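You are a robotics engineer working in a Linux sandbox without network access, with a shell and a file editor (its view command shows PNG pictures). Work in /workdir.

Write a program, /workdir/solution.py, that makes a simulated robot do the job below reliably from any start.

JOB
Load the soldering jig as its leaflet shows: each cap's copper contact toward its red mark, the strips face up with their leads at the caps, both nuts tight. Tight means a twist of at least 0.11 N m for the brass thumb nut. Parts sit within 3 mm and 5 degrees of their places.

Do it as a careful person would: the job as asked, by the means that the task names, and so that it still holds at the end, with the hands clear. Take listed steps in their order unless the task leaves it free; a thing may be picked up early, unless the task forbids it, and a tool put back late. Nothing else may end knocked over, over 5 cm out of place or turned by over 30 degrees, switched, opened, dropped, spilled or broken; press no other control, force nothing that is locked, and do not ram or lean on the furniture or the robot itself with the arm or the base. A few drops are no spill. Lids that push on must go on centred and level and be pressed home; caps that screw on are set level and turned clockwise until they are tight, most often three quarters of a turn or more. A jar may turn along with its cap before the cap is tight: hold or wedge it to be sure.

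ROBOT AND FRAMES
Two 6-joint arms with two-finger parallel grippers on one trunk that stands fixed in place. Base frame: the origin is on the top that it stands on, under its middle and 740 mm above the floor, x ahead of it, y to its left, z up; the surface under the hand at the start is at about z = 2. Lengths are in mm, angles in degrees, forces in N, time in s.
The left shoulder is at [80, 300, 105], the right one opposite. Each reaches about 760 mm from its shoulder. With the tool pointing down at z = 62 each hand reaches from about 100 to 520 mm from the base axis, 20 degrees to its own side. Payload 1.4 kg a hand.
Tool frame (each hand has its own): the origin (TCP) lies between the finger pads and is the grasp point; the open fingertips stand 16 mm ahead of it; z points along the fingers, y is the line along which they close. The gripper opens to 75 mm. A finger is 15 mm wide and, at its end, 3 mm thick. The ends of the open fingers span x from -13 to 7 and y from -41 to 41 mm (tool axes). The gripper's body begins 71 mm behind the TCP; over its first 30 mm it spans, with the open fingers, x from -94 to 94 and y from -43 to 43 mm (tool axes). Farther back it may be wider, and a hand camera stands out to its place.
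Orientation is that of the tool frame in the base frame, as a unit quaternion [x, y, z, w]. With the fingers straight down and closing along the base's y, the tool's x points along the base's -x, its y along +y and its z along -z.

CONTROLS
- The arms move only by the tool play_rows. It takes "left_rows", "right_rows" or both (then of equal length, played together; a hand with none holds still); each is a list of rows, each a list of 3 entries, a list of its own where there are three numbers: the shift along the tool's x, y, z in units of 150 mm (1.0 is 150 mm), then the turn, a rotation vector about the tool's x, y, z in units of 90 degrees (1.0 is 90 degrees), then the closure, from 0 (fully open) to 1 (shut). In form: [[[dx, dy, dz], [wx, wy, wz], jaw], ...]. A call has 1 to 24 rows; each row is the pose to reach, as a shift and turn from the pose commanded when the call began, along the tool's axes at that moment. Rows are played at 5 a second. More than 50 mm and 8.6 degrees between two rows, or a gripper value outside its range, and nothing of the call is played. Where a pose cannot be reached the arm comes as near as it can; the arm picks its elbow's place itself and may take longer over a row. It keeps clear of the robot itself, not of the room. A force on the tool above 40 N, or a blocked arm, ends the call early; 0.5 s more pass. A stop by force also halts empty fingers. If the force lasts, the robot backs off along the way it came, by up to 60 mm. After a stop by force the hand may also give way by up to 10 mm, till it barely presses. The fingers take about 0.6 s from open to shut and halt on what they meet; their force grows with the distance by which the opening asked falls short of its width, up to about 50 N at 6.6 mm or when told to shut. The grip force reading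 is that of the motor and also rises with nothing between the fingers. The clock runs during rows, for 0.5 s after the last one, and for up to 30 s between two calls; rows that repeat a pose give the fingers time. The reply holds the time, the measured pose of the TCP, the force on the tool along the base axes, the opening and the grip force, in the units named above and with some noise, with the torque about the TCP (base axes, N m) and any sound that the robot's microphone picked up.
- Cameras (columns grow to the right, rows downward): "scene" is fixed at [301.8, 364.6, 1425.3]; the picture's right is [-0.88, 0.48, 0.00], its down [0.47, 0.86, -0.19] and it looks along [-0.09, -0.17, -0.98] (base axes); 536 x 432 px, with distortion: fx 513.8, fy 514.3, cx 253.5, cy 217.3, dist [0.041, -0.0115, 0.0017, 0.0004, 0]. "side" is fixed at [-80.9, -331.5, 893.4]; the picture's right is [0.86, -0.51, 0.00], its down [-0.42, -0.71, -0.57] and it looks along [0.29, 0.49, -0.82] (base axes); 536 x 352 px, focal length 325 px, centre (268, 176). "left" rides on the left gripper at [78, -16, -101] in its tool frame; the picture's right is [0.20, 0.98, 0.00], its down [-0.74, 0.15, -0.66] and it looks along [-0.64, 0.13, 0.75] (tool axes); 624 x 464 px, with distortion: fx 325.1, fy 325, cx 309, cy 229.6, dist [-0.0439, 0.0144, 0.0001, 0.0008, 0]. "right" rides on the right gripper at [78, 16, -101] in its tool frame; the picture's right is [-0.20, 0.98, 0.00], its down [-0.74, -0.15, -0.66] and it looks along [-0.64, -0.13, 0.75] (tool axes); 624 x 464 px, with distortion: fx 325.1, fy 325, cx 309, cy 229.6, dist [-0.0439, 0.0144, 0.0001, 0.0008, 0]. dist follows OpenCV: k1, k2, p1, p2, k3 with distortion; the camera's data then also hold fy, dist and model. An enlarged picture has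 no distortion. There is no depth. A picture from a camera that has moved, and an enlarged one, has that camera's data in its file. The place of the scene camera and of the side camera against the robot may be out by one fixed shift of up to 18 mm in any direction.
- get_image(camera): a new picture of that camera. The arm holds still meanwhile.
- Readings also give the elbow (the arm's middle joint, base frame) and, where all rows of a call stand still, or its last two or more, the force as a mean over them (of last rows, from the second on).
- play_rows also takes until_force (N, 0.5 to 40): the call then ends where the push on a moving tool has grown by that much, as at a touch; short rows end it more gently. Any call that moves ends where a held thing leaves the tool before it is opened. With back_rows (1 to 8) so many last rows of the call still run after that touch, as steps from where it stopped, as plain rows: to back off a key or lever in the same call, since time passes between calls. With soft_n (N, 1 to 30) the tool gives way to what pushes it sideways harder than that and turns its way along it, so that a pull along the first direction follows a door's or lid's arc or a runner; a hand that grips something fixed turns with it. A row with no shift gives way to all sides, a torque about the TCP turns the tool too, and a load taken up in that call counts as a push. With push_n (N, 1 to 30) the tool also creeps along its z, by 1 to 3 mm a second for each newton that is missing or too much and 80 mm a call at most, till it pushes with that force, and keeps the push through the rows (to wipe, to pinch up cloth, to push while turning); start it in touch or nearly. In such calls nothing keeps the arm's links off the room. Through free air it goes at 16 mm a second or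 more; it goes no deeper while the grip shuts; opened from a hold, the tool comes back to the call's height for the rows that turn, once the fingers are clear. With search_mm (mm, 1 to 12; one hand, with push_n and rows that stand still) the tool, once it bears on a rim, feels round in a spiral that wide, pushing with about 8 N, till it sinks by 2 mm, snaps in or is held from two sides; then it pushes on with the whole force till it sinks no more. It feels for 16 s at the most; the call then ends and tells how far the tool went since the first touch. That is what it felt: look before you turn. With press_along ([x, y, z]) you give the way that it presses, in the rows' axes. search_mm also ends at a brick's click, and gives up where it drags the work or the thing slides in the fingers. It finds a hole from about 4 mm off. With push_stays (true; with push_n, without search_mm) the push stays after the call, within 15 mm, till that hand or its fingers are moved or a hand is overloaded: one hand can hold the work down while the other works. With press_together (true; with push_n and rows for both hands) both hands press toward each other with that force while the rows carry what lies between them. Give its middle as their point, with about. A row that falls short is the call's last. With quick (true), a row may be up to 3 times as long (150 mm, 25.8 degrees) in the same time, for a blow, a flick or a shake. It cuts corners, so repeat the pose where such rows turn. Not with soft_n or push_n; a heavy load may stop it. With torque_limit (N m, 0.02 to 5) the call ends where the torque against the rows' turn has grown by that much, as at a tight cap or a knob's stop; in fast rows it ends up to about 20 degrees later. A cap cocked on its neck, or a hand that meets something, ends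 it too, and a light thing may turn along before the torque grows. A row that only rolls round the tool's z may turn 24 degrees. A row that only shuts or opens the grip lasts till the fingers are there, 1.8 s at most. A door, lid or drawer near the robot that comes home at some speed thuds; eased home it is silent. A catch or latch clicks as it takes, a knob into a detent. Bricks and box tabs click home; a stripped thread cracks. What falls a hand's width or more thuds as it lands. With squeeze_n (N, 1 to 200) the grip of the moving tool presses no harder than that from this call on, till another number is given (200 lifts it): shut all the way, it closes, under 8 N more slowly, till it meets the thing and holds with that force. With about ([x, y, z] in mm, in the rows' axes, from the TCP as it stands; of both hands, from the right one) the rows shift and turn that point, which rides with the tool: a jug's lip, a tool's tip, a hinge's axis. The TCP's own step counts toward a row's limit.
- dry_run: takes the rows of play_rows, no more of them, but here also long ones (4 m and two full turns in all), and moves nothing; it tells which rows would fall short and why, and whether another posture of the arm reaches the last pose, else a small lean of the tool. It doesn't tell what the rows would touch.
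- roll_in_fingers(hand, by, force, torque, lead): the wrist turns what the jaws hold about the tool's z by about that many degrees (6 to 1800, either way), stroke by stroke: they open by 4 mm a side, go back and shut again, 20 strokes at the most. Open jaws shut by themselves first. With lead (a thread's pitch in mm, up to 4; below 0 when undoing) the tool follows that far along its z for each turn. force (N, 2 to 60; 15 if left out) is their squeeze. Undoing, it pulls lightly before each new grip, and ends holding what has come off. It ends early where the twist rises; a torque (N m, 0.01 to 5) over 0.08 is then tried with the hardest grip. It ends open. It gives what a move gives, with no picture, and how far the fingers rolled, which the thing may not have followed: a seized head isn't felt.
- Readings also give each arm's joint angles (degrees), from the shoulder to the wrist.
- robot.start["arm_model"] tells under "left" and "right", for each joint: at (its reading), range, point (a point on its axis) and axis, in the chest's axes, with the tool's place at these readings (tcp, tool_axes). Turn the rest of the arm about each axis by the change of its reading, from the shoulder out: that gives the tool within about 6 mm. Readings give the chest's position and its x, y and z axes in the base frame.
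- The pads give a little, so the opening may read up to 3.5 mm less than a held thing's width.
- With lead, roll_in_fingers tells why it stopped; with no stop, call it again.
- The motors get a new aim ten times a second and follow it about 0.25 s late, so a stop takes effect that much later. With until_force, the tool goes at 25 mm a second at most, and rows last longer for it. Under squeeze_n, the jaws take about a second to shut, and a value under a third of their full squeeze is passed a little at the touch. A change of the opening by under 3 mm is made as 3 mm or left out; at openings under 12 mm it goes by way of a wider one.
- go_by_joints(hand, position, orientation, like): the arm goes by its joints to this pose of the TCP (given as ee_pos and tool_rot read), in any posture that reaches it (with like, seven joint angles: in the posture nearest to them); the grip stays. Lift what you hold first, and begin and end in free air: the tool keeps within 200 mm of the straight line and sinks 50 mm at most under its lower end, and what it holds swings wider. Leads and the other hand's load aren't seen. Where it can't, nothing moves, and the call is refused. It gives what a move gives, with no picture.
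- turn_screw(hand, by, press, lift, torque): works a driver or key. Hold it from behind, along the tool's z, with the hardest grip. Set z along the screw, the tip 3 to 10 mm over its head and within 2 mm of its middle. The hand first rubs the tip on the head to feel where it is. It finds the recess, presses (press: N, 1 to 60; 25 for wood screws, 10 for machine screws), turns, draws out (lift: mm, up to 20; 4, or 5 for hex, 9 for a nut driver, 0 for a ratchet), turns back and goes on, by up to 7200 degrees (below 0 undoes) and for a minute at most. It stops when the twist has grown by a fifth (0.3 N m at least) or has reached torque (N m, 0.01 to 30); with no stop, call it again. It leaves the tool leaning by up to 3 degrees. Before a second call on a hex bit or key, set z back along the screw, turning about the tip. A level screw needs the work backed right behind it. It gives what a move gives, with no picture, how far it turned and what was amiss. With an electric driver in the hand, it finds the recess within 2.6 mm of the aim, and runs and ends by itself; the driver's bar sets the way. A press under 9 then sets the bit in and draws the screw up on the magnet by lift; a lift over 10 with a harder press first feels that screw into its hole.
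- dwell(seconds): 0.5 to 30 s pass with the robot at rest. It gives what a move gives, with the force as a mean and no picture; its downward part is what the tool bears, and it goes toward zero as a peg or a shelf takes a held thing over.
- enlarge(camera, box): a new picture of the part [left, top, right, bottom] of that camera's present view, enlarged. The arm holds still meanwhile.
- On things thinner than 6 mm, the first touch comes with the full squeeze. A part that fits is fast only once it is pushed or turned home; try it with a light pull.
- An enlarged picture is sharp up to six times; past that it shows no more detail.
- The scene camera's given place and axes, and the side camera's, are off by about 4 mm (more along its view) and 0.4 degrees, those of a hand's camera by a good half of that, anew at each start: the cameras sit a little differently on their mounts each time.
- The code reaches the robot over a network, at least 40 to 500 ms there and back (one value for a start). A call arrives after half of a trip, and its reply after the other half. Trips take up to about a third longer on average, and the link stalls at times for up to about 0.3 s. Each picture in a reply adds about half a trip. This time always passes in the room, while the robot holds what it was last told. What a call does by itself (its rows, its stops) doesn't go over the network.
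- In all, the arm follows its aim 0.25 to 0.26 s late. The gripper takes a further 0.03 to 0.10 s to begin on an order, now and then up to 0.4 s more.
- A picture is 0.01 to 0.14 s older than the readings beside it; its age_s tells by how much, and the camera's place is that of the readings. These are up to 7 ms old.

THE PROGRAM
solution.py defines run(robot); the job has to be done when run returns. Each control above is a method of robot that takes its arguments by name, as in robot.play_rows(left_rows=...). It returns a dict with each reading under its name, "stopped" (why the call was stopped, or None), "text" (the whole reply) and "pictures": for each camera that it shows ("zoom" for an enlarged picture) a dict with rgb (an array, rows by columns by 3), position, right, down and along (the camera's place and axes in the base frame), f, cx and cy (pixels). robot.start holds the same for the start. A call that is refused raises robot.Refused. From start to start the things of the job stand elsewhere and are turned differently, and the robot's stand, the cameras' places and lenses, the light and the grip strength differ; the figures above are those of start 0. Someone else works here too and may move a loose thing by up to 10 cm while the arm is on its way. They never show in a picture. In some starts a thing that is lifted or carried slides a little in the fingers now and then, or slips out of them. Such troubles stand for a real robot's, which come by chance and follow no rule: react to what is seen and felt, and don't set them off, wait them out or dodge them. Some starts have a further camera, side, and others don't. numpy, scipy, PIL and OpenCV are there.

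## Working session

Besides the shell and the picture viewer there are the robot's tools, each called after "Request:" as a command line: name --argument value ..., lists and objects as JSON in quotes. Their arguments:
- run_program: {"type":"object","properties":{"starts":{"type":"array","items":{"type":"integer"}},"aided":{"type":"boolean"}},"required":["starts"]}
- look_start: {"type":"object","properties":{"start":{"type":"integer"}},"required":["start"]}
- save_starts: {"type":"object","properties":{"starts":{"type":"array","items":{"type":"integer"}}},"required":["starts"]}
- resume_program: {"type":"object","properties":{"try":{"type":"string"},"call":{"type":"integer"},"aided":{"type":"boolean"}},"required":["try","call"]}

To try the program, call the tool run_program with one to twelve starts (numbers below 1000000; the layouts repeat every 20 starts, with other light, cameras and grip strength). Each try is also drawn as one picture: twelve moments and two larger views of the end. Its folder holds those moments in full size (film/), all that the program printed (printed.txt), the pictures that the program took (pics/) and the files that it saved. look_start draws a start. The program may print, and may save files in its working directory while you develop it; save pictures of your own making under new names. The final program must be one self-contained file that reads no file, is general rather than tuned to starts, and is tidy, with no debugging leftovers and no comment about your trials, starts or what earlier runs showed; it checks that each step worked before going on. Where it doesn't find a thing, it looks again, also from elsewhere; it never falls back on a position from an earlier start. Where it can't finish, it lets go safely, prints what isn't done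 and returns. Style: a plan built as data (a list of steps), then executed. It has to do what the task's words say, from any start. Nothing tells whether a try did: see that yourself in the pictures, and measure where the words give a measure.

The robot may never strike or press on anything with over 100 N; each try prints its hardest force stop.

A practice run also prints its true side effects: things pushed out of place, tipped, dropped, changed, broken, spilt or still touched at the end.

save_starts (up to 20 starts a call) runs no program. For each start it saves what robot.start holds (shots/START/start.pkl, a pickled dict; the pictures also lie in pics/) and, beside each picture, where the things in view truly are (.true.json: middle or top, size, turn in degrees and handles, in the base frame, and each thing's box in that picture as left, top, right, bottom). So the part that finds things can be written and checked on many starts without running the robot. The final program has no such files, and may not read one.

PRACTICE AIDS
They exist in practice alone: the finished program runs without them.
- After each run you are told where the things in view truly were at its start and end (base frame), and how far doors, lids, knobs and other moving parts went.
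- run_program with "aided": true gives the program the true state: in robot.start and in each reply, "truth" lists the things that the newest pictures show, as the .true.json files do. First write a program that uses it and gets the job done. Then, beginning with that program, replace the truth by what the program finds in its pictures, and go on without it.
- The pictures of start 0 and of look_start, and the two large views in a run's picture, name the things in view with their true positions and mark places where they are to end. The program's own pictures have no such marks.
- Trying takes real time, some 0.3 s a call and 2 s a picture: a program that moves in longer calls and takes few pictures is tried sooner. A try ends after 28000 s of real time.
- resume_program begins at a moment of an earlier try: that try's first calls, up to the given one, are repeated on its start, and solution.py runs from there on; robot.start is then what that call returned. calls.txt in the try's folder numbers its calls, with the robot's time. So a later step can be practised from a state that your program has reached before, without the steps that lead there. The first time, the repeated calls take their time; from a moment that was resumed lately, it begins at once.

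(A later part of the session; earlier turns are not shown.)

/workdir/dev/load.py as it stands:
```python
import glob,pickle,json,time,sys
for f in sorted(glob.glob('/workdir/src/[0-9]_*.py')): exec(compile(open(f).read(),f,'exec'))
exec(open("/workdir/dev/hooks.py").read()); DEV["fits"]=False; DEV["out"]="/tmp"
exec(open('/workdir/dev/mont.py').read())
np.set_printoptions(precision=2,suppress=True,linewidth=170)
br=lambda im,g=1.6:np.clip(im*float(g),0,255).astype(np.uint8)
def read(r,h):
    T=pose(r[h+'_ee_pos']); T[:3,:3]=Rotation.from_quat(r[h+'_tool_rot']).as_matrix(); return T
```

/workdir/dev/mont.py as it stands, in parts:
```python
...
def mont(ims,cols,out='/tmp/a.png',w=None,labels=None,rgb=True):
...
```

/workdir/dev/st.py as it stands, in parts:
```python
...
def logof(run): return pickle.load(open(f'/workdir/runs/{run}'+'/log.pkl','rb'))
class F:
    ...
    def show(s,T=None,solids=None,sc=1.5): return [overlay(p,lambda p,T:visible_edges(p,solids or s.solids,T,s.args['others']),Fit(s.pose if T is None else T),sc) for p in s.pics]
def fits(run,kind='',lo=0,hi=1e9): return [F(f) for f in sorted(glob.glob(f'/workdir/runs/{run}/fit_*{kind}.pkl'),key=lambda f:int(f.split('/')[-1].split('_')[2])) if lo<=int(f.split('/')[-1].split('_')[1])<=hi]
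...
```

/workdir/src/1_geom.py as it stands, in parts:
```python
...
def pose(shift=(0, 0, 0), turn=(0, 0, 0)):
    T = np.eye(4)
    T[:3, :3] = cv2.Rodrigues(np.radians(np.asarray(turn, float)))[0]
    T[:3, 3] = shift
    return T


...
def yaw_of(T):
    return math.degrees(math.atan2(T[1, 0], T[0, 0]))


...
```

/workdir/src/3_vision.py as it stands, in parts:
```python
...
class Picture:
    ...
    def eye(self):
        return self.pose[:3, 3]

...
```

```bash
cd /workdir && awk -F'[][ ]+' '{n=$2+0; if(n>=555 && n<=1180) print}' runs/051_start100/notes.txt | grep -v "settle\|  down \|learnt\|route\|inspected\|brass\|collar\|spotted nut\|spotted upturned nut" | cut -c1-230
```

```text
[562 1150]   spotted pressure bar 0.8 207 [ -47.59 -175.18    1.9 ] 1.39 0.0 
[562 1150] move pressure bar 0 left 1.9 [ -47.59 -175.18    1.9 ] 0.0 to [54.  -0.  26.6] 14 [0. 0.]
[568 1159]     looked pressure bar [-0.51  2.6  -0.49] [-0.08  0.11  0.13] 0.88 188
[570 1160]     looked pressure bar [-0.28  2.96 -0.22] [-0.06  0.07  0.03] 0.89 203
[573 1164]     at grasp [ 1.08  1.23 -8.15] [-0.22 -0.39 -0.03] [ 0.36 -2.98 19.86]
[573 1164] TROUBLE pressure bar the fingers met something beside the pressure bar
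[577 1172] == checkpoint 577 pressure bar
[593 1184]   spotted pressure bar 0.87 225 [ -57.59 -159.8     1.75] 1.53 0.0 
[593 1184] move pressure bar 0 right 4.43 [ -57.59 -159.8     1.75] 0.0 to [54.  -0.  26.6] 14 [-0.26  0.  ]
[599 1193]     looked pressure bar [-0.32  2.14 -0.56] [ 0.01 -0.11 -0.05] 0.78 171
[601 1195]     looked pressure bar [  0.22 -11.68  -0.16] [-0.03  0.06 -0.05] 0.78 184
[604 1199]     at grasp [ 0.61  0.18 -0.28] [-0.02  0.04  0.12] [-0.04 -0.12  1.59]
[605 1201]     gripped 13.9 49.6 [ 0.3  -0.74 -0.18] [-0.02  0.21  0.12]
[609 1211]     jig seen [-0.71  0.13 -1.82] [-0.33  0.27  0.13] 0.91 905
[610 1212]     holes []
[610 1212]     held [-0.6  -0.12  0.34] [0.48 0.07 0.11] 0.83 154
[623 1245]     jig seen [ 1.   -0.63  0.48] [ 0.08 -0.04 -0.18] 0.86 820
[624 1247]     holes []
[624 1247]     held [ 1.45  0.03 -0.41] [-0.11  2.5   0.13] 0.84 159
[624 1247]     engaged [-0.63 -4.21 24.37] [-3.    0.04 -0.02] [2.98 4.78 1.95] 
[627 1252]     jig seen [-2.36  1.15 -0.7 ] [-0.05 -0.02  0.18] 0.88 837
[628 1254]     holes []
[628 1254]     held [-1.65 -0.01  0.41] [0.1  0.37 0.02] 0.86 165
[638 1277]     jig seen [ 2.3  -1.17  0.48] [ 0.04  0.04 -0.22] 0.82 803
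[639 1278]     holes []
[639 1278]     held [-0.23  0.01  0.07] [-0.07  2.64 -0.01] 0.84 166
[639 1278]     engaged [ 0.15 -3.14 24.47] [-2.77 -0.05  0.08] [2.69 5.04 1.8 ] 
[642 1283]     jig seen [-2.46  1.22 -0.58] [-0.06 -0.15  0.26] 0.87 799
[643 1284]     holes []
[643 1284]     held [-0.92 -0.    0.25] [-0.02 -0.1   0.  ] 0.88 176
[656 1316]     jig seen [ 2.13 -0.94  0.79] [ 0.08  0.08 -0.2 ] 0.83 823
[657 1317]     holes []
[657 1318]     held [ 0.44 -0.   -0.22] [0.02 1.87 0.04] 0.86 175
[657 1318]     engaged [ 1.01 -1.32 26.18] [-1.93 -0.02 -0.09] [2.56 4.6  1.66] 
[660 1323]     jig seen [ 0.58 -0.45 -0.53] [-0.14 -0.01 -0.02] 0.91 863
[661 1324]     holes []
[661 1324]     held [-0.28  0.01  0.35] [ 0.21  0.33 -0.05] 0.87 181
[670 1345]     jig seen [-1.52  0.71  0.71] [ 0.16 -0.06  0.02] 0.89 788
[671 1346]     holes []
[671 1346]     held [ 0.73 -0.01 -0.47] [-0.37  1.95  0.11] 0.86 182
[671 1346]     engaged [-2.14 -0.55 25.23] [-1.99  0.26 -0.  ] [1.7  3.75 2.07] 
[674 1351]     jig seen [-1.43  0.67 -0.74] [-0.12  0.04  0.15] 0.88 798
[675 1352]     holes []
[675 1352]     held [-0.76  0.01  0.29] [ 0.04  0.08 -0.02] 0.86 184
[684 1374]     jig seen [ 1.71 -0.67  0.65] [ 0.13 -0.02 -0.12] 0.81 802
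[685 1375]     holes []
[685 1375]     held [ 0.63  0.01 -0.24] [-0.37  2.51  0.07] 0.87 186
[685 1375]     engaged [-0.14 -2.89 23.3 ] [-2.67  0.43  0.01] [1.63 3.24 2.12] 
[688 1380]     jig seen [-1.34  0.46 -0.5 ] [-0.12 -0.01  0.18] 0.87 789
[689 1381]     holes []
[689 1382]     held [-0.69  0.05  0.15] [ 0.23  0.   -0.12] 0.87 194
[702 1412]     jig seen [ 1.81 -0.42  0.46] [ 0.12  0.02 -0.22] 0.81 817
[703 1414]     holes []
[703 1414]     held [ 0.63  0.08 -0.52] [-0.06  2.19 -0.08] 0.88 201
[703 1414]     engaged [ 0.64 -1.49 24.32] [-2.17 -0.16 -0.08] [2.21 3.73 1.66] 
[704 1416] TROUBLE pressure bar the pressure bar did not go into its place
[721 1455] == checkpoint 721 pressure bar
[737 1465]   spotted pressure bar 0.87 224 [ -59.23 -161.8     1.8 ] 1.57 0.0 
[737 1466] move pressure bar 0 left 7.87 [ -59.23 -161.8     1.8 ] 0.0 to [54.  -0.  26.6] 14 [0. 0.]
[743 1475]     looked pressure bar [-0.39 17.03 -1.25] [-0.06  0.45  0.07] 0.82 178
[745 1476]     looked pressure bar [ 0.29 -0.09 -0.35] [-0.37  0.07  0.06] 0.82 187
[748 1481]     at grasp [-0.34  0.97 -0.01] [-0.16 -0.36 -0.12] [-0.16 -0.06  1.38]
[749 1484]     gripped 13.9 50.9 [-0.23  0.47  0.16] [ 0.17 -0.35 -0.13]
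[753 1495]     jig seen [0.38 0.37 0.63] [-0.01  0.28  0.14] 0.92 895
[754 1496]     holes []
[754 1496]     held [ 0.88  0.03 -1.21] [ 0.39 -0.43 -0.07] 0.74 106
[767 1541]     jig seen [-0.24 -0.2   0.11] [ 0.07 -0.05 -0.04] 0.93 907
[768 1542]     holes []
[768 1542]     held [ 0.6  -0.02  0.03] [ 0.16 -1.98 -0.07] 0.69 99
[768 1542]     engaged [-1.4   0.72 25.28] [ 2.22  0.08 -0.12] [-0.42  1.15  2.31] 
[771 1547]     jig seen [ 0.49 -0.48 -0.37] [-0.15 -0.01  0.02] 0.91 892
[772 1548]     holes []
[772 1548]     held [-0.66 -0.01  0.21] [-0.11 -0.82  0.09] 0.7 103
[784 1581]     jig seen [-0.31  0.88  0.43] [0.09 0.01 0.04] 0.92 863
[785 1583]     holes []
[785 1583]     held [ 0.42 -0.01  0.1 ] [ 0.37 -2.38 -0.02] 0.67 100
[785 1583]     engaged [-1.74  0.79 24.64] [ 2.64 -0.17 -0.05] [-0.18  1.36  2.58] 
[788 1589]     jig seen [ 0.47 -0.88 -0.4 ] [-0.09 -0.06 -0.06] 0.92 883
[789 1589]     holes []
[789 1589]     held [-0.66  0.    0.24] [-0.27 -0.89  0.04] 0.68 105
[802 1629]     jig seen [-0.46 -0.06  0.12] [-0.02  0.04 -0.03] 0.91 847
[803 1630]     holes []
[803 1630]     held [ 0.42 -0.01 -0.06] [ 0.42 -2.29  0.01] 0.62 100
[803 1630]     engaged [-1.12  0.46 24.05] [ 2.64 -0.6  -0.1 ] [-0.1   0.77  2.55] 
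[806 1638]     jig seen [ 0.75 -0.22 -0.23] [ 0.02 -0.05  0.04] 0.94 880
[807 1639]     holes []
[807 1639]     held [-0.44 -0.01  0.64] [-0.34 -1.31  0.09] 0.67 110
[816 1662]     jig seen [-0.74 -0.26  0.23] [ 0.08 -0.09 -0.12] 0.92 840
[817 1664]     holes []
[817 1664]     held [ 0.22  0.01 -0.09] [ 0.58 -2.39  0.02] 0.61 105
[817 1664]     engaged [-1.51  0.73 24.65] [ 2.51 -0.33 -0.06] [-0.72  1.19  2.11] 
[820 1670]     jig seen [ 0.81  0.53 -0.1 ] [-0.12  0.11  0.11] 0.95 883
[821 1671]     holes []
[821 1671]     held [-0.82  0.    0.49] [-0.27 -1.08  0.04] 0.68 119
[826 1685]     blocked [ 0.11  0.84 30.35] [ 0.81 -1.81  8.22] 
[832 1708]     jig seen [-0.87 -0.87 -0.15] [ 0.08 -0.05 -0.08] 0.9 817
[833 1709]     holes []
[833 1709]     held [-0.21  0.01 -0.16] [ 0.26 -1.32 -0.15] 0.49 88
[833 1709]     engaged [-0.94  4.8  22.6 ] [ 2.18 -0.21 -0.09] [ 0.32 -0.4   2.29] 
[836 1715]     jig seen [0.78 0.79 0.19] [-0.08  0.09  0.09] 0.95 871
[837 1717]     holes []
[837 1717]     held [ 0.09 -0.01  0.8 ] [-0.43 -2.26  0.07] 0.68 124
[849 1755]     jig seen [-0.17  0.17  0.15] [-0.   -0.03  0.04] 0.93 873
[850 1756]     holes []
[850 1756]     held [ 0.96 -0.02 -0.06] [ 0.1   0.1  -0.33] 0.44 86
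[850 1756]     engaged [-1.15 -0.75 25.06] [-0.14 -0.04  0.26] [-0.13  1.11  2.52] 
[852 1763]     landed [ 0.15 -4.75 14.02] [-0.19 -8.29 25.46] 
[853 1771] TROUBLE pressure bar the pressure bar did not go into its place
[867 1859] == checkpoint 867 pressure bar
[883 1872]   spotted pressure bar 0.84 203 [ -36.71 -158.28   17.52] 169.88 9.53 
[883 1873] move pressure bar None right 10.89 [ -36.71 -158.28   17.52] 9.53 to [-80. -60.   2.] 14 [0. 0.]
[889 1881]     looked pressure bar [-0.27 11.    1.29] [-2.59 -2.31 -0.29] 0.92 197
[891 1883]     looked pressure bar [-0.04  4.71  0.37] [-2.2  -1.05 -0.5 ] 0.85 199
[894 1887]     at grasp [0.96 0.57 0.65] [-0.22 -0.03  0.14] [-0.1  -0.43  0.94]
[895 1893]     gripped 13.9 50.0 [ 1.32 -0.48  1.16] [0.05 0.18 0.05]
[907 1938] == checkpoint 907 pressure bar
[907 1939] move pressure bar 0 left 3.8 [-80. -60.   2.] 0.0 to [54.  -0.  26.6] 14 [0. 0.]
[915 1959]     looked pressure bar [ 1.28  0.08 -1.59] [ 0.06  0.37 -0.33] 0.99 114
[917 1961]     looked pressure bar [-0.04  0.02 -0.78] [0.03 0.16 0.02] 1.0 124
[920 1966]     at grasp [-0.28  0.4  -0.1 ] [-0.11 -0.01 -0.29] [0.08 0.06 1.59]
[921 1969]     gripped 13.9 49.8 [-0.17  0.07 -0.12] [ 0.06 -0.01  0.03]
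[925 1983]     jig seen [-0.13  0.28  0.7 ] [0.07 0.22 0.19] 0.91 869
[926 1983]     holes []
[926 1984]     held [ 0.79 -0.06 -0.2 ] [ 0.18 -0.04 -0.2 ] 0.67 96
[939 2024]     jig seen [0.26 0.03 0.15] [-0.   -0.06 -0.1 ] 0.92 911
[940 2025]     holes []
[940 2025]     held [0.18 0.03 0.11] [ 0.14 -2.3   0.15] 0.62 90
[940 2025]     engaged [-2.09  0.82 23.77] [ 2.51  0.1  -0.53] [-0.09  1.26  2.4 ] 
[943 2031]     jig seen [ 0.14 -0.47 -0.53] [-0.12 -0.    0.04] 0.9 881
[944 2032]     holes []
[944 2032]     held [-0.2  -0.02  0.3 ] [-0.1  -0.92  0.1 ] 0.64 98
[953 2050]     jig seen [-0.41  0.29  0.45] [ 0.12 -0.02 -0.01] 0.91 852
[954 2051]     holes []
[954 2051]     held [0.06 0.   0.03] [ 0.32 -2.35 -0.01] 0.6 93
[954 2051]     engaged [-1.04  1.17 24.03] [ 2.47 -0.32 -0.21] [-0.33  1.13  2.35] 
[957 2057]     jig seen [ 0.89 -0.35 -0.45] [-0.12 -0.03 -0.02] 0.92 877
[958 2057]     holes []
[958 2058]     held [-0.37  0.01  0.49] [-0.13 -1.17  0.08] 0.62 97
[971 2090]     jig seen [-0.12  0.46  0.39] [0.01 0.08 0.04] 0.91 879
[972 2090]     holes []
[972 2090]     held [ 0.62 -0.01 -0.17] [ 0.32 -1.87 -0.12] 0.53 85
[972 2090]     engaged [-0.78  0.27 24.38] [ 2.02 -0.34 -0.19] [0.46 1.59 2.14] 
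[975 2096]     jig seen [ 0.16 -0.61 -0.3 ] [-0.   -0.07 -0.04] 0.94 878
[976 2097]     holes []
[976 2097]     held [-0.25 -0.02  0.64] [-0.15 -1.9   0.17] 0.57 95
[989 2129]     jig seen [-0.18  0.18  0.11] [-0.05  0.1  -0.04] 0.9 849
[990 2130]     holes []
[990 2130]     held [ 0.92  0.01 -0.24] [ 0.18 -1.27 -0.2 ] 0.48 84
[990 2130]     engaged [-1.45 -0.06 24.84] [ 1.4  -0.34 -0.05] [0.11 0.56 2.29] 
[992 2136]     landed [ 0.39 -2.34 13.4 ] [-1.81 -5.18 26.65] 
[995 2143]     jig seen [-0.   -0.27 -0.29] [ 0.05 -0.1   0.02] 0.94 887
[996 2144]     holes []
[996 2144]     held [-0.31  0.    0.36] [-0.25 -2.31 -0.52] 0.46 81
[1006 2166]     jig seen [-0.38 -0.62  0.02] [-0.   0.  -0.1] 0.91 829
[1007 2167]     holes []
[1007 2167]     held [ 0.12 -0.03 -0.15] [ 0.05 -1.14  0.22] 0.46 84
[1007 2167]     engaged [-0.74  1.12 22.23] [ 1.44 -0.01 -0.28] [-0.53  0.03  0.17] 
[1009 2173]     landed [ 0.97 -1.62 14.02] [-0.97 -7.86 28.11] 
[1012 2180]     jig seen [0.76 1.   0.25] [-0.03  0.14  0.08] 0.95 878
[1013 2181]     holes []
[1013 2181]     held [-1.1  -0.11  0.88] [-0.47 -0.36 -0.3 ] 0.35 66
[1013 2181] TROUBLE pressure bar the pressure bar is not in the fingers as it was taken
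[1041 2251] == checkpoint 1041 pressure bar
[1057 2261]   spotted pressure bar 0.88 224 [ 64.55 -25.08  26.6 ] 1.48 0.0 
[1057 2261] move pressure bar 0 left 1.9 [ 64.55 -25.08  26.6 ] 0.0 to [54.  -0.  26.6] 14 [0. 0.]
[1063 2268]     looked pressure bar [ 4.51 -2.13  1.12] [ 8.69 -6.12 -3.  ] 0.82 166
[1065 2270]     looked pressure bar [2.35 0.31 1.72] [-1.99 -6.91  0.4 ] 0.77 172
[1068 2278]     at grasp [ 0.43  2.42 -2.33] [-1.13  0.18 -0.25] [ 2.03 -0.9  13.47]
[1069 2282]    STOPPED left stopped in row 4 (left hand): the held thing left the tool; the commanded pose is now the measured one []
[1069 2282] TROUBLE pressure bar the left arm stopped: stopped in row 4 (left hand): the held thing left the tool; the commanded pose is now the measured one
[1074 2291] == checkpoint 1074 pressure bar
[1090 2300]   spotted pressure bar 0.89 229 [ 56.54 -21.84  26.28] 3.51 0.0 
[1090 2301] move pressure bar 0 right 4.43 [ 56.54 -21.84  26.28] 0.0 to [54.  -0.  26.6] 14 [-0.26  0.  ]
[1096 2309]     looked pressure bar [-0.21 -0.71  1.12] [-0.36  0.21 -0.03] 0.84 187
[1098 2311]     looked pressure bar [ 1.36 -1.39  0.62] [-0.22  0.11 -0.09] 0.84 200
[1104 2319]     at grasp [-0.2   0.09 -0.66] [ 0.01 -0.07  0.12] [-0.2   0.45  0.5 ]
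[1105 2324]     gripped 13.2 49.9 [-0.48 -0.67 -0.38] [ 0.17 -0.06  0.1 ]
[1109 2331]     jig seen [-1.31 -0.2  -0.65] [-0.08  0.19  0.18] 0.91 882
[1110 2331]     holes [np.float64(0.5)]
[1110 2331]     held [ 0.09 -0.01  2.07] [ 0.7  -0.59  0.16] 0.94 176
[1120 2346]     jig seen [ 0.69 -0.21  0.4 ] [ 0.1   0.   -0.12] 0.92 900
[1121 2347]     holes [np.float64(0.25)]
[1121 2347]     held [ 0.14 -0.05  0.25] [0.1  0.52 0.1 ] 0.95 177
[1121 2347]     engaged [ 0.03 -0.59 23.59] [-1.    0.04 -0.18] [ 1.1   2.02 -0.51] 
[1127 2364]     landed [-0.02 -0.95 -0.76] [2.51 5.05 5.32] 
[1129 2369] == checkpoint 1129 pressure bar
[1147 2382] == checkpoint 1147 lay the pressure bar on its studs
[1147 2382] # put the nuts on the studs
[1163 2391] move nut 0 left 0.44 [ 161.88 -181.41    1.96] 0.0 to [ 54.  135.   46.2] 25.4 [0. 0.]
[1169 2400]     looked nut [-2.02  1.4  -0.29] [ -0.01  -0.02 -10.84] 1.0 46
[1172 2401]     looked nut [ 0.65 -0.11 -0.59] [0.07 0.05 4.43] 0.89 91
[1176 2406]     at grasp [ 0.75 -1.24  0.94] [ 0.08 -0.01  0.02] [ 1.79 -3.07  2.8 ]
[1177 2408]     gripped 24.8 22.7 [-0.15  0.81 -0.22] [-0.27 -0.06  0.13]
```

```bash
cd /workdir && cat > /tmp/w/b1.py <<'EOF'
exec(open('dev/st.py').read())
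ims=[]
for f in fits('051_start100','BAR',555,760):
    if f.n in (562,593,737,610,754):
        print(f.f.split('/')[-1],f.pose[:3,3].round(1),round(yaw_of(f.pose),1),f.share,len(f.pics))
        ims.append((f.n,f.show(sc=1)))
out=[]
seen=set()
for n,im in ims[::-1]:
    if n in seen: continue
    seen.add(n); out=im+out
mont(out,4,400)
EOF
OPENBLAS_NUM_THREADS=1 python3 /tmp/w/b1.py; grep -n "def mont" -A12 dev/load.py
```

```text
fit_562_395_BAR.pkl [162.3 -44.1   1.9] 1.4 0.8023255813953488 1
fit_562_396_BAR.pkl [162.2 -44.1   1.9] 1.4 0.7984496124031008 1
fit_593_413_BAR.pkl [152.3 -28.8   1.7] 1.5 0.8653846153846154 1
fit_593_414_BAR.pkl [152.3 -28.7   1.8] 1.5 0.8653846153846154 1
fit_610_418_BAR.pkl [262.4 130.   56.7] -0.3 0.8279569892473119 2
fit_737_455_BAR.pkl [150.7 -30.7   1.8] 1.6 0.8682170542635659 1
fit_737_456_BAR.pkl [150.7 -30.8   1.8] 1.6 0.8565891472868217 1
fit_754_460_BAR.pkl [266.7 131.5  62.6] 179.9 0.7412587412587412 2Traceback (most recent call last):
  File "/tmp/w/b1.py", line 12, in <module>
    mont(out,4,400)
    ~~~~^^^^^^^^^^^
  File "<string>", line 12, in mont
cv2.error: OpenCV(4.12.0) :-1: error: (-5:Bad argument) in function 'imwrite'
> Overload resolution failed:
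>  - Expected 'filename' to be a str or path-like object
>  - Expected 'filename' to be a str or path-like object
```

```bash
cd /workdir && cat src/3_vision.py
```

```text
# ------------------------------------------------------------------------------ vision

NEAR, FAR = (10, 6, 4, 2), (24, 18, 13, 9, 6, 4, 2)     # pixels to look for an edge, round by round


def colour_evidence(log, colour):
    """From 0 where the colour surely is not to 1 where it is; shade counts less than hue."""
    change = log - LOG_COLOURS[colour].astype(np.float32)
    light = change.mean(-1)
    return np.exp(-(((change - light[..., None]) ** 2).sum(-1) / .25 ** 2 + (light / .45) ** 2) / 2)


class Picture:
    """An image with its camera's pose; `hidden` marks the pixels that the gripper covers."""

    def __init__(self, data):
        self.rgb = np.asarray(data["rgb"])
        self.pose = np.eye(4)
        axes = np.column_stack([data["right"], data["down"], data["along"]])
        self.pose[:3, :3] = Rotation.from_matrix(axes).as_matrix()
        self.pose[:3, 3] = data["position"]
        self.focal = np.array([data["f"], data.get("fy", data["f"])])
        self.middle = np.array([data["cx"], data["cy"]])
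        self.dist = data.get("dist", np.zeros(5))
        self.size = np.array(self.rgb.shape[1::-1])
        self.hidden = np.zeros(self.rgb.shape[:2], np.uint8)
        self.log = np.log(cv2.GaussianBlur(self.rgb.astype(np.float32), (0, 0), .6) + 12)
        coarse = self.log[::4, ::4]
        red, green, blue = coarse.transpose(2, 0, 1)
        mat = coarse[(green > red + .12) & (green > blue + .03)]
        self.cast = np.float32(np.median(mat, 0) - LOG_COLOURS["mat"] if len(mat) > 100 else 0)

    @property
    def eye(self):
        return self.pose[:3, 3]

    def depth(self, points):
        return (points - self.eye) @ self.pose[:3, 2]

    def project(self, points):
        d = (points - self.eye) @ self.pose[:3, :3]
        x, y = (d[..., i] / np.maximum(d[..., 2], 1e-3) for i in (0, 1))
        k1, k2, p1, p2, k3 = self.dist
        r = np.minimum(x * x + y * y, 2.5)
        g = 1 + r * (k1 + r * (k2 + r * k3))
        return self.middle + self.focal * np.stack(
            [x * g + 2 * p1 * x * y + p2 * (r + 2 * x * x),
             y * g + p1 * (r + 2 * y * y) + 2 * p2 * x * y], -1)

    def shows(self, points):
        uv = self.project(points)
        inside = ((uv > 3) & (uv < self.size - 4)).all(-1) & (self.depth(points) > 20)
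        u, v = uv[inside].astype(int).T
        inside[inside] = self.hidden[v, u] == 0
        return inside

    def cover(self, cloud):
        """Hide what lies behind these balls (x, y, z, radius)."""
        radii = (cloud[:, 3] + 8) * self.focal[0] / self.depth(cloud[:, :3])
        for (u, v), radius in zip(self.project(cloud[:, :3]), radii):
            cv2.circle(self.hidden, (int(u), int(v)), int(radius), 1, -1)

    def cover_unchanged(self, before):
        """Hide what looks the same as in an earlier picture of the same view."""
        change = cv2.GaussianBlur(self.log - before.log, (0, 0), 2)
        self.hidden = (abs(change - np.median(change, (0, 1))).max(2) < .05).astype(np.uint8)

    def box_around(self, points):
        """A box to enlarge, in the picture's own proportions, that holds these points."""
        uv = self.project(np.asarray(points, float))
        half = self.size / 2 * np.clip((np.ptp(uv, axis=0) / self.size).max(), 1 / 6, 1)
        middle = np.clip((uv.min(0) + uv.max(0)) / 2, half, self.size - half)
        return [int(v) for v in (*(middle - half), *(middle + half))]

    def sample(self, image, uv):
        uv = uv.astype(np.float32)
        return cv2.remap(image, uv[..., 0], uv[..., 1], cv2.INTER_LINEAR,
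                         borderMode=cv2.BORDER_REPLICATE)

    def colours(self, points):
        """Logarithms of the colours at these points, freed of the picture's cast."""
        return self.sample(self.log, self.project(points)[None])[0] - self.cast


def ray_hits(solid, eye, rays):
    """How far along each ray the solid is met (infinity for a miss)."""
    def slab(i, low, high):
        step = np.where(abs(rays[:, i]) < 1e-9, 1e-9, rays[:, i])
        a, b = (low - eye[i]) / step, (high - eye[i]) / step
        return np.minimum(a, b), np.maximum(a, b)

    def tube(x, y, radius):
        e = eye[:2] - (x, y)
        a, b = (rays[:, :2] ** 2).sum(1) + 1e-12, rays[:, :2] @ e
        root = np.sqrt(np.maximum(b * b - a * (e @ e - radius ** 2), 0))
        return (-b - root) / a, (-b + root) / a

    spans = [slab(2, *solid.z)]
    if solid.radius:
        spans.append(tube(*solid.centre, solid.radius))
    else:
        spans += [slab(i, *span(solid.half[i], solid.centre[i])) for i in (0, 1)]
    near, far = np.max([s[0] for s in spans], 0), np.min([s[1] for s in spans], 0)
    for hole in solid.holes:
        a, b = tube(*hole)
        near = np.where((a < near) & (near < b), b, near)
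    return np.where((near < far) & (near > 0), near, np.inf)


def first_hits(bodies, eye, rays):
    """Index and distance of the first solid on each ray; the last index is the ground."""
    reach = [ray_hits(solid, apply(inv(T), eye), rays @ T[:3, :3])
             for solids, T in bodies for solid in solids] + [np.full(len(rays), 1e6)]
    return np.argmin(reach, 0), np.min(reach, 0)


def levels(bodies, points, side=1):
    """Heights at which the upright lines through the points meet bodies, from above or below."""
    eye = np.array([*points[:, :2].mean(0), side * 1e5])
    return (1 - first_hits(bodies, eye, points * (1, 1, 0) - eye)[1]) * eye[2]


def outline(solid, eye, step):
    """Points on the solid's outline as seen from the eye, with their outward normals."""
    points, normals = [], []
    if not solid.radius:
        for n in np.array([(1, 0), (0, 1), (-1, 0), (0, -1)]):
            along = n[::-1] * solid.half
            t = np.linspace(-1, 1, max(2, int(2 * norm(along) / step)) + 2)[1:-1, None]
            points.append(solid.centre + n * solid.half + t * along)
            normals.append(np.tile(n, (len(t), 1)))
    rims = [(*solid.centre, solid.radius, 1)] if solid.radius else []
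    for x, y, radius, sign in rims + [(*hole, -1) for hole in solid.holes]:
        a = np.linspace(0, 2 * np.pi, max(10, int(6.3 * radius / step)), endpoint=False)
        ring = np.column_stack([np.cos(a), np.sin(a)])
        points.append((x, y) + radius * ring)
        normals.append(sign * ring)
    points, normals = np.vstack(points), np.vstack(normals)
    facing = ((eye[:2] - points) * normals).sum(1) > 0
    levels = np.where(facing == (eye[2] > solid.z[0]), *solid.z)
    return np.c_[points, levels], np.c_[normals, np.zeros(len(points))]


@dataclass
class Edges:
    """Edge points of a model in one picture and the changes of colour expected across them."""
    points: np.ndarray      # in the model's frame
    uv: np.ndarray
    normals: np.ndarray     # in the picture, pointing outward
    changes: np.ndarray     # one alternative for each of the looks


def visible_edges(picture, solids, T, others=(), pixels=4):
    eye = apply(inv(T), picture.eye)
    step = pixels * norm(eye) / picture.focal[0]
    parts = [(i, *outline(s, eye, step)) for i, s in enumerate(solids) if s.sharp]
    owner = np.concatenate([np.full(len(p), i) for i, p, _ in parts])
    points, normals = (np.vstack([part[k] for part in parts]) for k in (1, 2))
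    shown = picture.shows(apply(T, points))
    owner, points, normals = owner[shown], points[shown], normals[shown]

    world, rays = apply(T, points), apply(T, points) - picture.eye
    tangents = np.cross((0, 0, 1), normals) @ T[:3, :3].T
    outward = unit(np.cross(rays, tangents))
    outward *= np.sign((outward * (normals @ T[:3, :3].T)).sum(1))[:, None]
    uv, depth = picture.project(world), picture.depth(world)
    across = unit(picture.project(world + .1 * tangents) - uv)[:, ::-1] * (1, -1)
    across *= np.sign((across * (picture.project(world + .1 * outward) - uv)).sum(1))[:, None]

    bodies = [(solids, T), *others]
    aside = outward * (1.5 * depth / picture.focal[0])[:, None]
    index, reach = first_hits(bodies, picture.eye, np.vstack([rays - aside, rays + aside]))
    inner, outer = np.split(index, 2)
    names = [s.colour for body, _ in bodies for s in body]
    tints = np.array([[look[name] for name in names + ["ground"]] for look in LOOKS])
    changes = (tints[:, outer] - tints[:, inner]).transpose(1, 0, 2)
    good = ((inner == owner) & (norm(changes[:, 0], axis=1) > .1)
            & (np.split(reach, 2)[1] > 1 - 4 / depth))
    return Edges(points[good], uv[good], across[good], unit(changes[good]))


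def match_edges(picture, edges, reach):
    """Offset in pixels from each edge point to the edge in the image, and whether one is there."""
    steps = np.arange(-reach - 2, reach + 2.1, .5)
    line = edges.uv[:, None] + steps[:, None] * edges.normals[:, None]
    beside = (edges.normals[:, ::-1] * (1, -1))[:, None]
    profile = sum(picture.sample(picture.log, line + k * beside) for k in (-1.5, 0, 1.5)) / 3
    change = profile[:, 6:] - profile[:, :-6]
    strength = np.einsum("nsc,nkc->nsk", change, edges.changes).max(2)
    peak = strength > .55 * (norm(change, axis=2) + .03)
    peak[:, [0, -1]] = False
    peak[:, 1:-1] &= (strength[:, 1:-1] >= strength[:, :-2]) & (strength[:, 1:-1] > strength[:, 2:])
    score = peak * np.minimum(strength, .35 + .3 * strength) * np.exp(-.6 * (steps[3:-3] / reach) ** 2)
    rows, best = np.arange(len(score)), score.argmax(1).clip(1, score.shape[1] - 2)
    found = (score[rows, best] > 0) & (strength[rows, best] > .12)

    window = np.exp(profile[rows[:, None], best[:, None] + np.arange(-1, 8)])
    rise = window[:, -1] - window[:, 0]
    share = ((window - window[:, :1]) * rise[:, None]).sum((1, 2)) / ((rise ** 2).sum(1) + 1e-6)
    return steps[best + 3] + np.clip(2.25 - share / 2, -1, 1), found


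@dataclass
class Fit:
    pose: np.ndarray
    matched: int = 0        # edge points that were found, and those that were not
    missed: int = 1

    @property
    def share(self):
        return self.matched / (self.matched + self.missed)

    def score(self):
        return self.matched - self.missed

    def good(self, share=.5, count=25):
        return self.share >= share and self.matched >= count


def fit_edges(pictures, edges_of, start, guess, pivot, spread, reaches):
    """The pose near `guess` that lays a model's edges on those in the pictures.

    It is tied to `start` by `spread`, the likely shifts and turns in the axes of `pivot`.
    """
    spread, carried = np.asarray(spread, float), inv(pivot) @ start
    change = inv(pivot) @ guess @ inv(carried)
    x = np.r_[change[:3, 3], turn_of(change)]

    def moved(x):
        return pivot @ pose(x[:3], x[3:]) @ carried

    for reach in reaches:
        pairs, expected = [], 0
        for picture in pictures:
            edges = edges_of(picture, moved(x))
            if len(edges.uv):
                offset, found = match_edges(picture, edges, reach)
                target = edges.uv + offset[:, None] * edges.normals
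                pairs.append((picture, edges.points[found], target[found], edges.normals[found]))
                expected += len(found)
        if not pairs:
            return Fit(start)

        def misses(x):
            return np.concatenate([((p.project(apply(moved(x), X)) - target) * n).sum(1)
                                   for p, X, target, n in pairs])

        for i in range(4):
            r = misses(x)
            J = np.column_stack([(misses(x + 1e-3 * e) - r) / 1e-3 for e in np.eye(6)])
            w = 1 / (1 + (r / max(.5, reach / (3 + 1.5 * i))) ** 2) ** 2
            x = x - np.linalg.solve(J.T @ (J * w[:, None]) + np.diag(spread ** -2),
                                    J.T @ (w * r) + x / spread ** 2)
    scale = np.concatenate([p.focal[0] / p.depth(apply(start, X)) for p, X, _, _ in pairs])
    matched = int((abs(misses(x)) < np.maximum(1.2, .35 * scale)).sum())
    return Fit(moved(x), matched, expected - matched)


def slide_edges(picture, edges_of, poses, reach):
    """The best of the given poses, and the same shifted by up to `reach` px to fit the picture."""
    smooth = cv2.GaussianBlur(picture.log, (0, 0), 1.3)
    stride = 1 if reach < 16 else 2
    slopes = np.dstack([cv2.copyMakeBorder(cv2.Sobel(smooth, -1, *d) / 8, *[reach] * 4, 0)
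                        for d in ((1, 0), (0, 1))])
    best, choice = -np.inf, (poses[0], poses[0])
    for T in poses:
        edges = edges_of(picture, T)
        if not len(edges.uv):
            continue
        weights = np.einsum("nd,nkc->ndck", edges.normals, edges.changes).reshape(-1, 6, 2)
        votes = sum(
            (slopes[v:v + 2 * reach + 1:stride, u:u + 2 * reach + 1:stride] @ w).max(2).clip(-.02, .06)
            for (u, v), w in zip(edges.uv.round().astype(int), weights.astype(np.float32)))
        if votes.max() > best:
            shift = np.array(np.unravel_index(votes.argmax(), votes.shape))[::-1] * stride - reach
            depth = picture.depth(apply(T, edges.points)).mean()
            best, choice = votes.max(), (T, pose(picture.pose[:3, :2] @ (shift * depth / picture.focal)) @ T)
    return choice


def locate(pictures, solids, start, spread, others=(), search=0, turns=(0,), pivot=None,
           reaches=(5, 3, 2)):
    """Fit a model, first looking `search` mm and the given turns around `start`."""
    def edges_of(picture, T, pixels=4):
        return visible_edges(picture, solids, T, others, pixels)

    first_start = start  #DBG
    guess, pivot = start, start if pivot is None else pivot
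    if search:
        first = pictures[0]
        reach = int(search * first.focal[0] / norm(first.eye - start[:3, 3])) + 2
        start, guess = slide_edges(first, lambda p, T: edges_of(p, T, 7),
                                   [pivot @ flat(yaw=a) @ inv(pivot) @ start for a in turns], reach)
    fit = fit_edges(pictures, edges_of, start, guess, pivot, spread, reaches)
    dev_fit(pictures, edges_of, fit, solids, dict(start=first_start, spread=spread, others=others, search=search, turns=turns, pivot=pivot, reaches=reaches))  #DBG
    return fit


def best_lane(pictures, solids, fit, spread, others, pivot=None):
    """A row of holes also fits one hole off, so try the neighbouring places too."""
    fits = [locate(pictures, solids, fit.pose @ flat(y=y), spread, others, pivot=pivot, reaches=NEAR)
            for y in (-LANE_PITCH, 0, LANE_PITCH)]
    return max([fit, *(other for other in fits if other.matched > fit.matched / 2)], key=Fit.score)


class TopView:
    """Pictures laid onto a level plane, with the mat's colour as the reference for the rest."""

    def __init__(self, pictures, frame, corners, height, cell):
        self.frame, self.cell, self.corner = frame, cell, np.array(corners)[:, 0]
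        x, y = np.meshgrid(*(np.arange(*ends, cell) for ends in corners))
        points = apply(frame, np.dstack([x, y, np.full(x.shape, height)]))
        self.log = np.zeros((*x.shape, 3), np.float32)
        self.known = np.zeros(x.shape, bool)
        for picture in pictures:
            shown = picture.shows(points) & ~self.known
            self.log[shown] = (picture.sample(picture.log, picture.project(points)) - picture.cast)[shown]
            self.known |= shown

    def evidence(self, colour):
        return colour_evidence(self.log, colour) * self.known

    def find(self, solids, colours, turns, count):
        """The best (score, pose) where the model's colours show inside and not around it."""
        radius = int((max(norm(np.abs(s.centre) + s.half) + s.radius for s in solids) + 10) / self.cell)
        axis = self.cell * np.arange(-radius, radius + 1)
        index, _ = first_hits([(solids, np.eye(4))], 1e5 * UP, grid(axis, axis, [-1e5]))
        names = np.array([s.colour for s in solids] + [""])[index].reshape(len(axis), -1).T
        ring = cv2.getStructuringElement(cv2.MORPH_ELLIPSE, (2 * round(7 / self.cell) + 1,) * 2)
        layers = []
        for colour in colours:
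            inside = (names == colour).astype(np.float32)
            around = cv2.dilate(inside, ring) - inside
            layers.append((self.evidence(colour), inside / inside.sum() - around / around.sum()))
        best, yaws = np.full(self.known.shape, -1.), np.zeros(self.known.shape)
        for yaw in turns:
            turn = cv2.getRotationMatrix2D((radius, radius), -float(yaw), 1)
            score = np.mean([cv2.filter2D(image, -1, cv2.warpAffine(mask, turn, mask.shape), borderType=0)
                             for image, mask in layers], 0)
            yaws[score > best] = yaw
            best = np.maximum(best, score)
        found = []
        for _ in range(count):
            row, col = np.unravel_index(best.argmax(), best.shape)
            place = flat(*self.corner + self.cell * np.array([col, row]), 0, yaws[row, col])
            found.append((best[row, col], self.frame @ place))
            size = footprint(solids) / self.cell + 4
            body = cv2.boxPoints(((float(col), float(row)), size, yaws[row, col]))
            cv2.fillConvexPoly(best, body.round().astype(np.int32), -1)
        return found
```

```bash
cd /workdir && grep -rn "def mont" -A10 dev/*.py | head -14; sed -i 's/mont(out,4,400)/mont(out,4)/' /tmp/w/b1.py; OPENBLAS_NUM_THREADS=1 python3 /tmp/w/b1.py | tail -1
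```

```text
dev/mont.py:2:def mont(ims,cols,out='/tmp/a.png',w=None,labels=None,rgb=True):
dev/mont.py-3-    ims=[np.ascontiguousarray(i[:,:,::-1] if rgb else i) for i in ims]
dev/mont.py-4-    H,W=ims[0].shape[:2]
dev/mont.py-5-    if w: H,W=int(H*w/W),w
dev/mont.py-6-    o=[]
dev/mont.py-7-    for k,i in enumerate(ims):
dev/mont.py-8-        s=min(W/i.shape[1],H/i.shape[0]); i=cv2.resize(i,None,fx=s,fy=s,interpolation=cv2.INTER_AREA if s<1 else cv2.INTER_CUBIC)[:H,:W]
dev/mont.py-9-        c=np.zeros((H,W,3),np.uint8); c[:i.shape[0],:i.shape[1]]=i
dev/mont.py-10-        cv2.putText(c,str(labels[k] if labels else k),(4,16),0,.5,(0,255,255),1); o.append(c)
dev/mont.py-11-    while len(o)%cols: o.append(o[0]*0)
dev/mont.py-12-    cv2.imwrite(out,np.vstack([np.hstack(o[i:i+cols]) for i in range(0,len(o),cols)]))
fit_754_460_BAR.pkl [266.7 131.5  62.6] 179.9 0.7412587412587412 2
```

View /tmp/a.png

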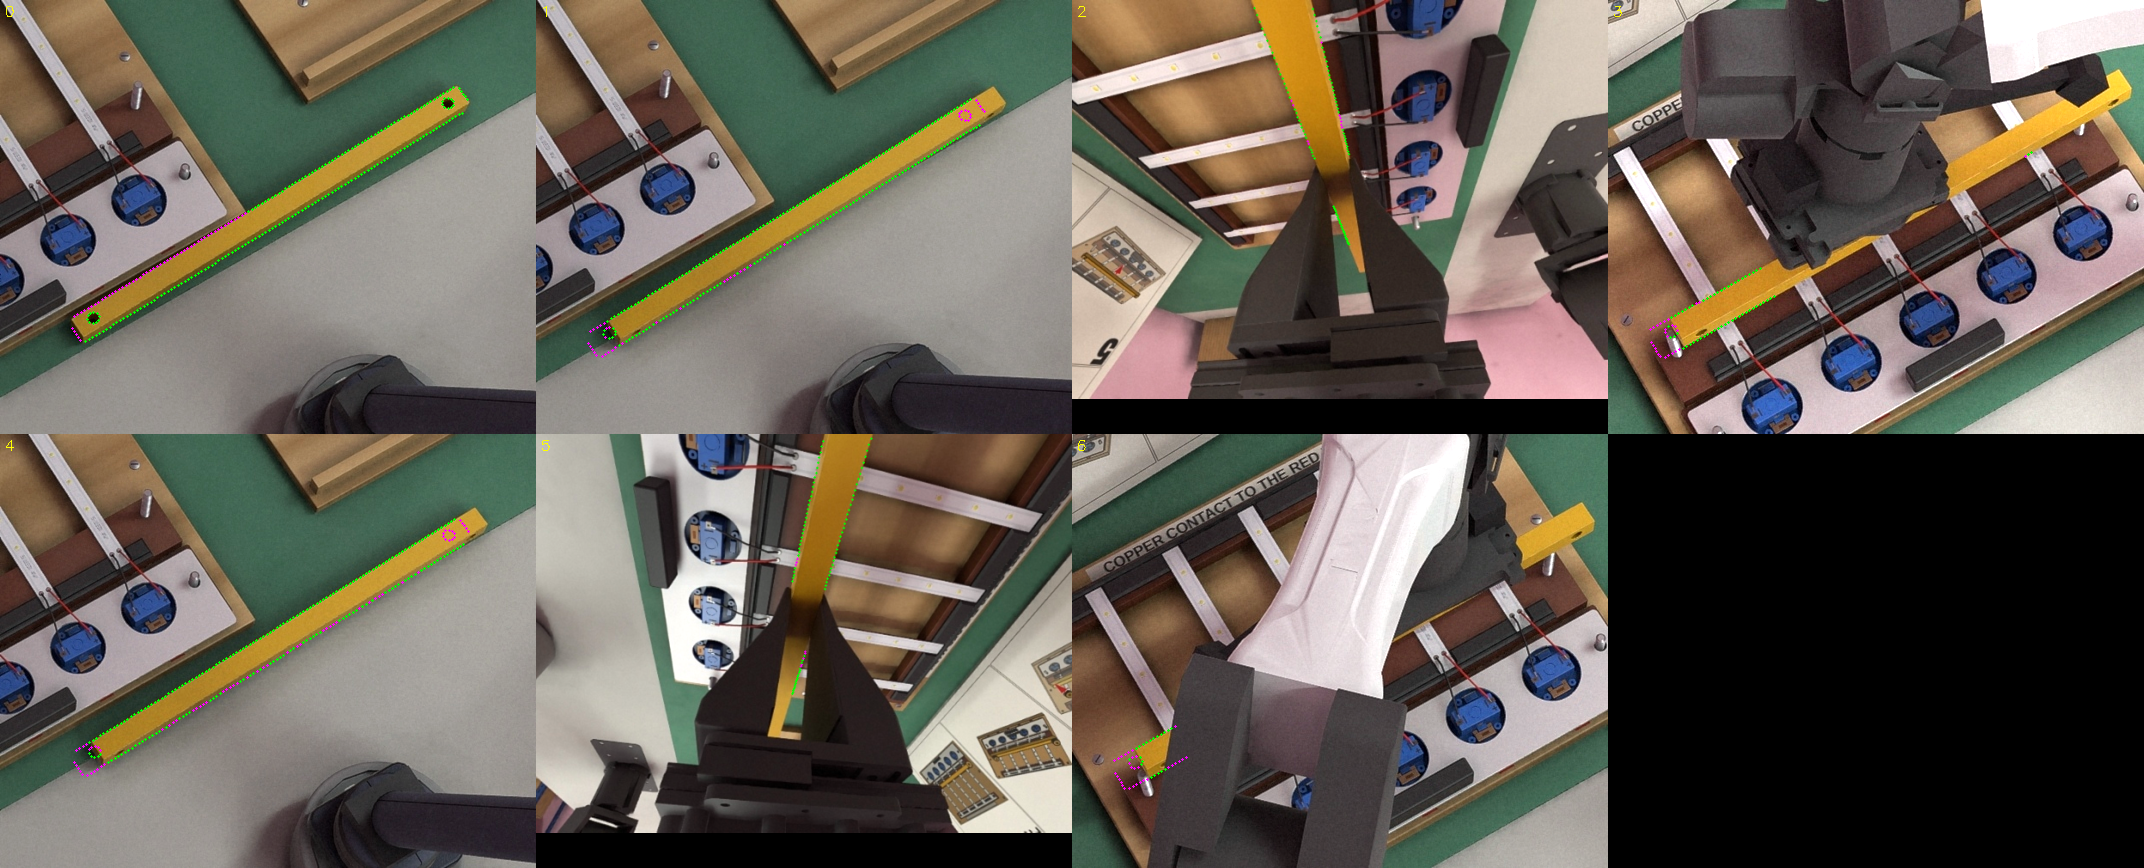

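```bash
cd /workdir && cat > /tmp/w/b2.py <<'EOF'
exec(open('dev/st.py').read())
out=[]
for f in fits('051_start100','BAR',565,575):
    print(f.f.split('/')[-1],f.pose[:3,3].round(1),round(yaw_of(f.pose),1),f.share,len(f.pics), f.pics[0].eye.round(1))
    out+=f.show(sc=1.5)
mont(out,2)
L=logof('051_start100')
for i in range(566,578):
    name,args,r=L[i][:3]
    print(i,name,{k:(len(v) if isinstance(v,list) and k.endswith('rows') else v) for k,v in args.items()},np.round(r.get('left_ee_pos',[0]),1),r.get('left_gripper_width'),r.get('left_contact_force'),r.get('stopped'),[ (k,v) for k,v in r.items() if 'sound' in k or 'heard' in k])
EOF
OPENBLAS_NUM_THREADS=1 python3 /tmp/w/b2.py;  awk -F'[][ ]+' '{n=$2+0; if(n>=562 && n<=577) print}' runs/051_start100/notes.txt | cut -c1-200
```

```text
fit_568_397_BAR.pkl [162.8 -46.7   1.4] -178.5 0.8785046728971962 1 [142.8  36.2 158. ]
fit_570_398_BAR.pkl [163.1 -47.1   1.2] -178.5 0.8864628820960698 1 [144.1  35.4 145.6]
566 play_rows {'left_rows': 24} [362.6 209.9 111.7] 74.9 [-3.5, 1.1, -1.3] None []
567 play_rows {'left_rows': 14} [149.  -53.6  60.4] 74.9 [0.1, -0.3, 0.4] None []
568 get_image {'camera': 'left'} [0] None None None []
569 play_rows {'left_rows': 4} [150.6 -54.4  48.1] 74.9 [-1.0, 1.0, 1.7] None []
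570 get_image {'camera': 'left'} [0] None None None []
571 play_rows {'left_rows': 2, 'squeeze_n': 200} [151.3 -54.   46.8] 18.5 [-0.8, 3.3, 0.1] None []
572 play_rows {'left_rows': 12} [151.3 -54.4  41. ] 18.5 [0.4, 2.7, -1.2] None []
573 play_rows {'left_rows': 6} [153.  -53.9  35.6] 18.5 [-0.5, -2.2, 21.7] None []
574 play_rows {'left_rows': 2, 'squeeze_n': 200} [148.6 -53.7  27.6] 28.7 [-1.6, 0.4, 1.4] None []
575 play_rows {'left_rows': 7} [148.3 -52.1  57.5] 28.4 [-0.1, 0.7, -1.0] None []
576 play_rows {'left_rows': 24} [174.8 462.4 146.7] 28.4 [-1.2, -1.6, -2.0] None []
577 play_rows {'left_rows': 15} [-191.1  511.9  144.6] 28.4 [3.5, -2.5, -1.9] None []
[562 1150]   spotted pressure bar 0.8 207 [ -47.59 -175.18    1.9 ] 1.39 0.0 
[562 1150] move pressure bar 0 left 1.9 [ -47.59 -175.18    1.9 ] 0.0 to [54.  -0.  26.6] 14 [0. 0.]
[565 1152]     route 14.49 3
[568 1159]     looked pressure bar [-0.51  2.6  -0.49] [-0.08  0.11  0.13] 0.88 188
[570 1160]     looked pressure bar [-0.28  2.96 -0.22] [-0.06  0.07  0.03] 0.89 203
[572 1163]       settle [-0.55  0.65 -0.38] [-0.    0.19  0.2 ]
[573 1164]     at grasp [ 1.08  1.23 -8.15] [-0.22 -0.39 -0.03] [ 0.36 -2.98 19.86]
[573 1164] TROUBLE pressure bar the fingers met something beside the pressure bar
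[575 1167]     route 23.14 3
[577 1172] == checkpoint 577 pressure bar
```

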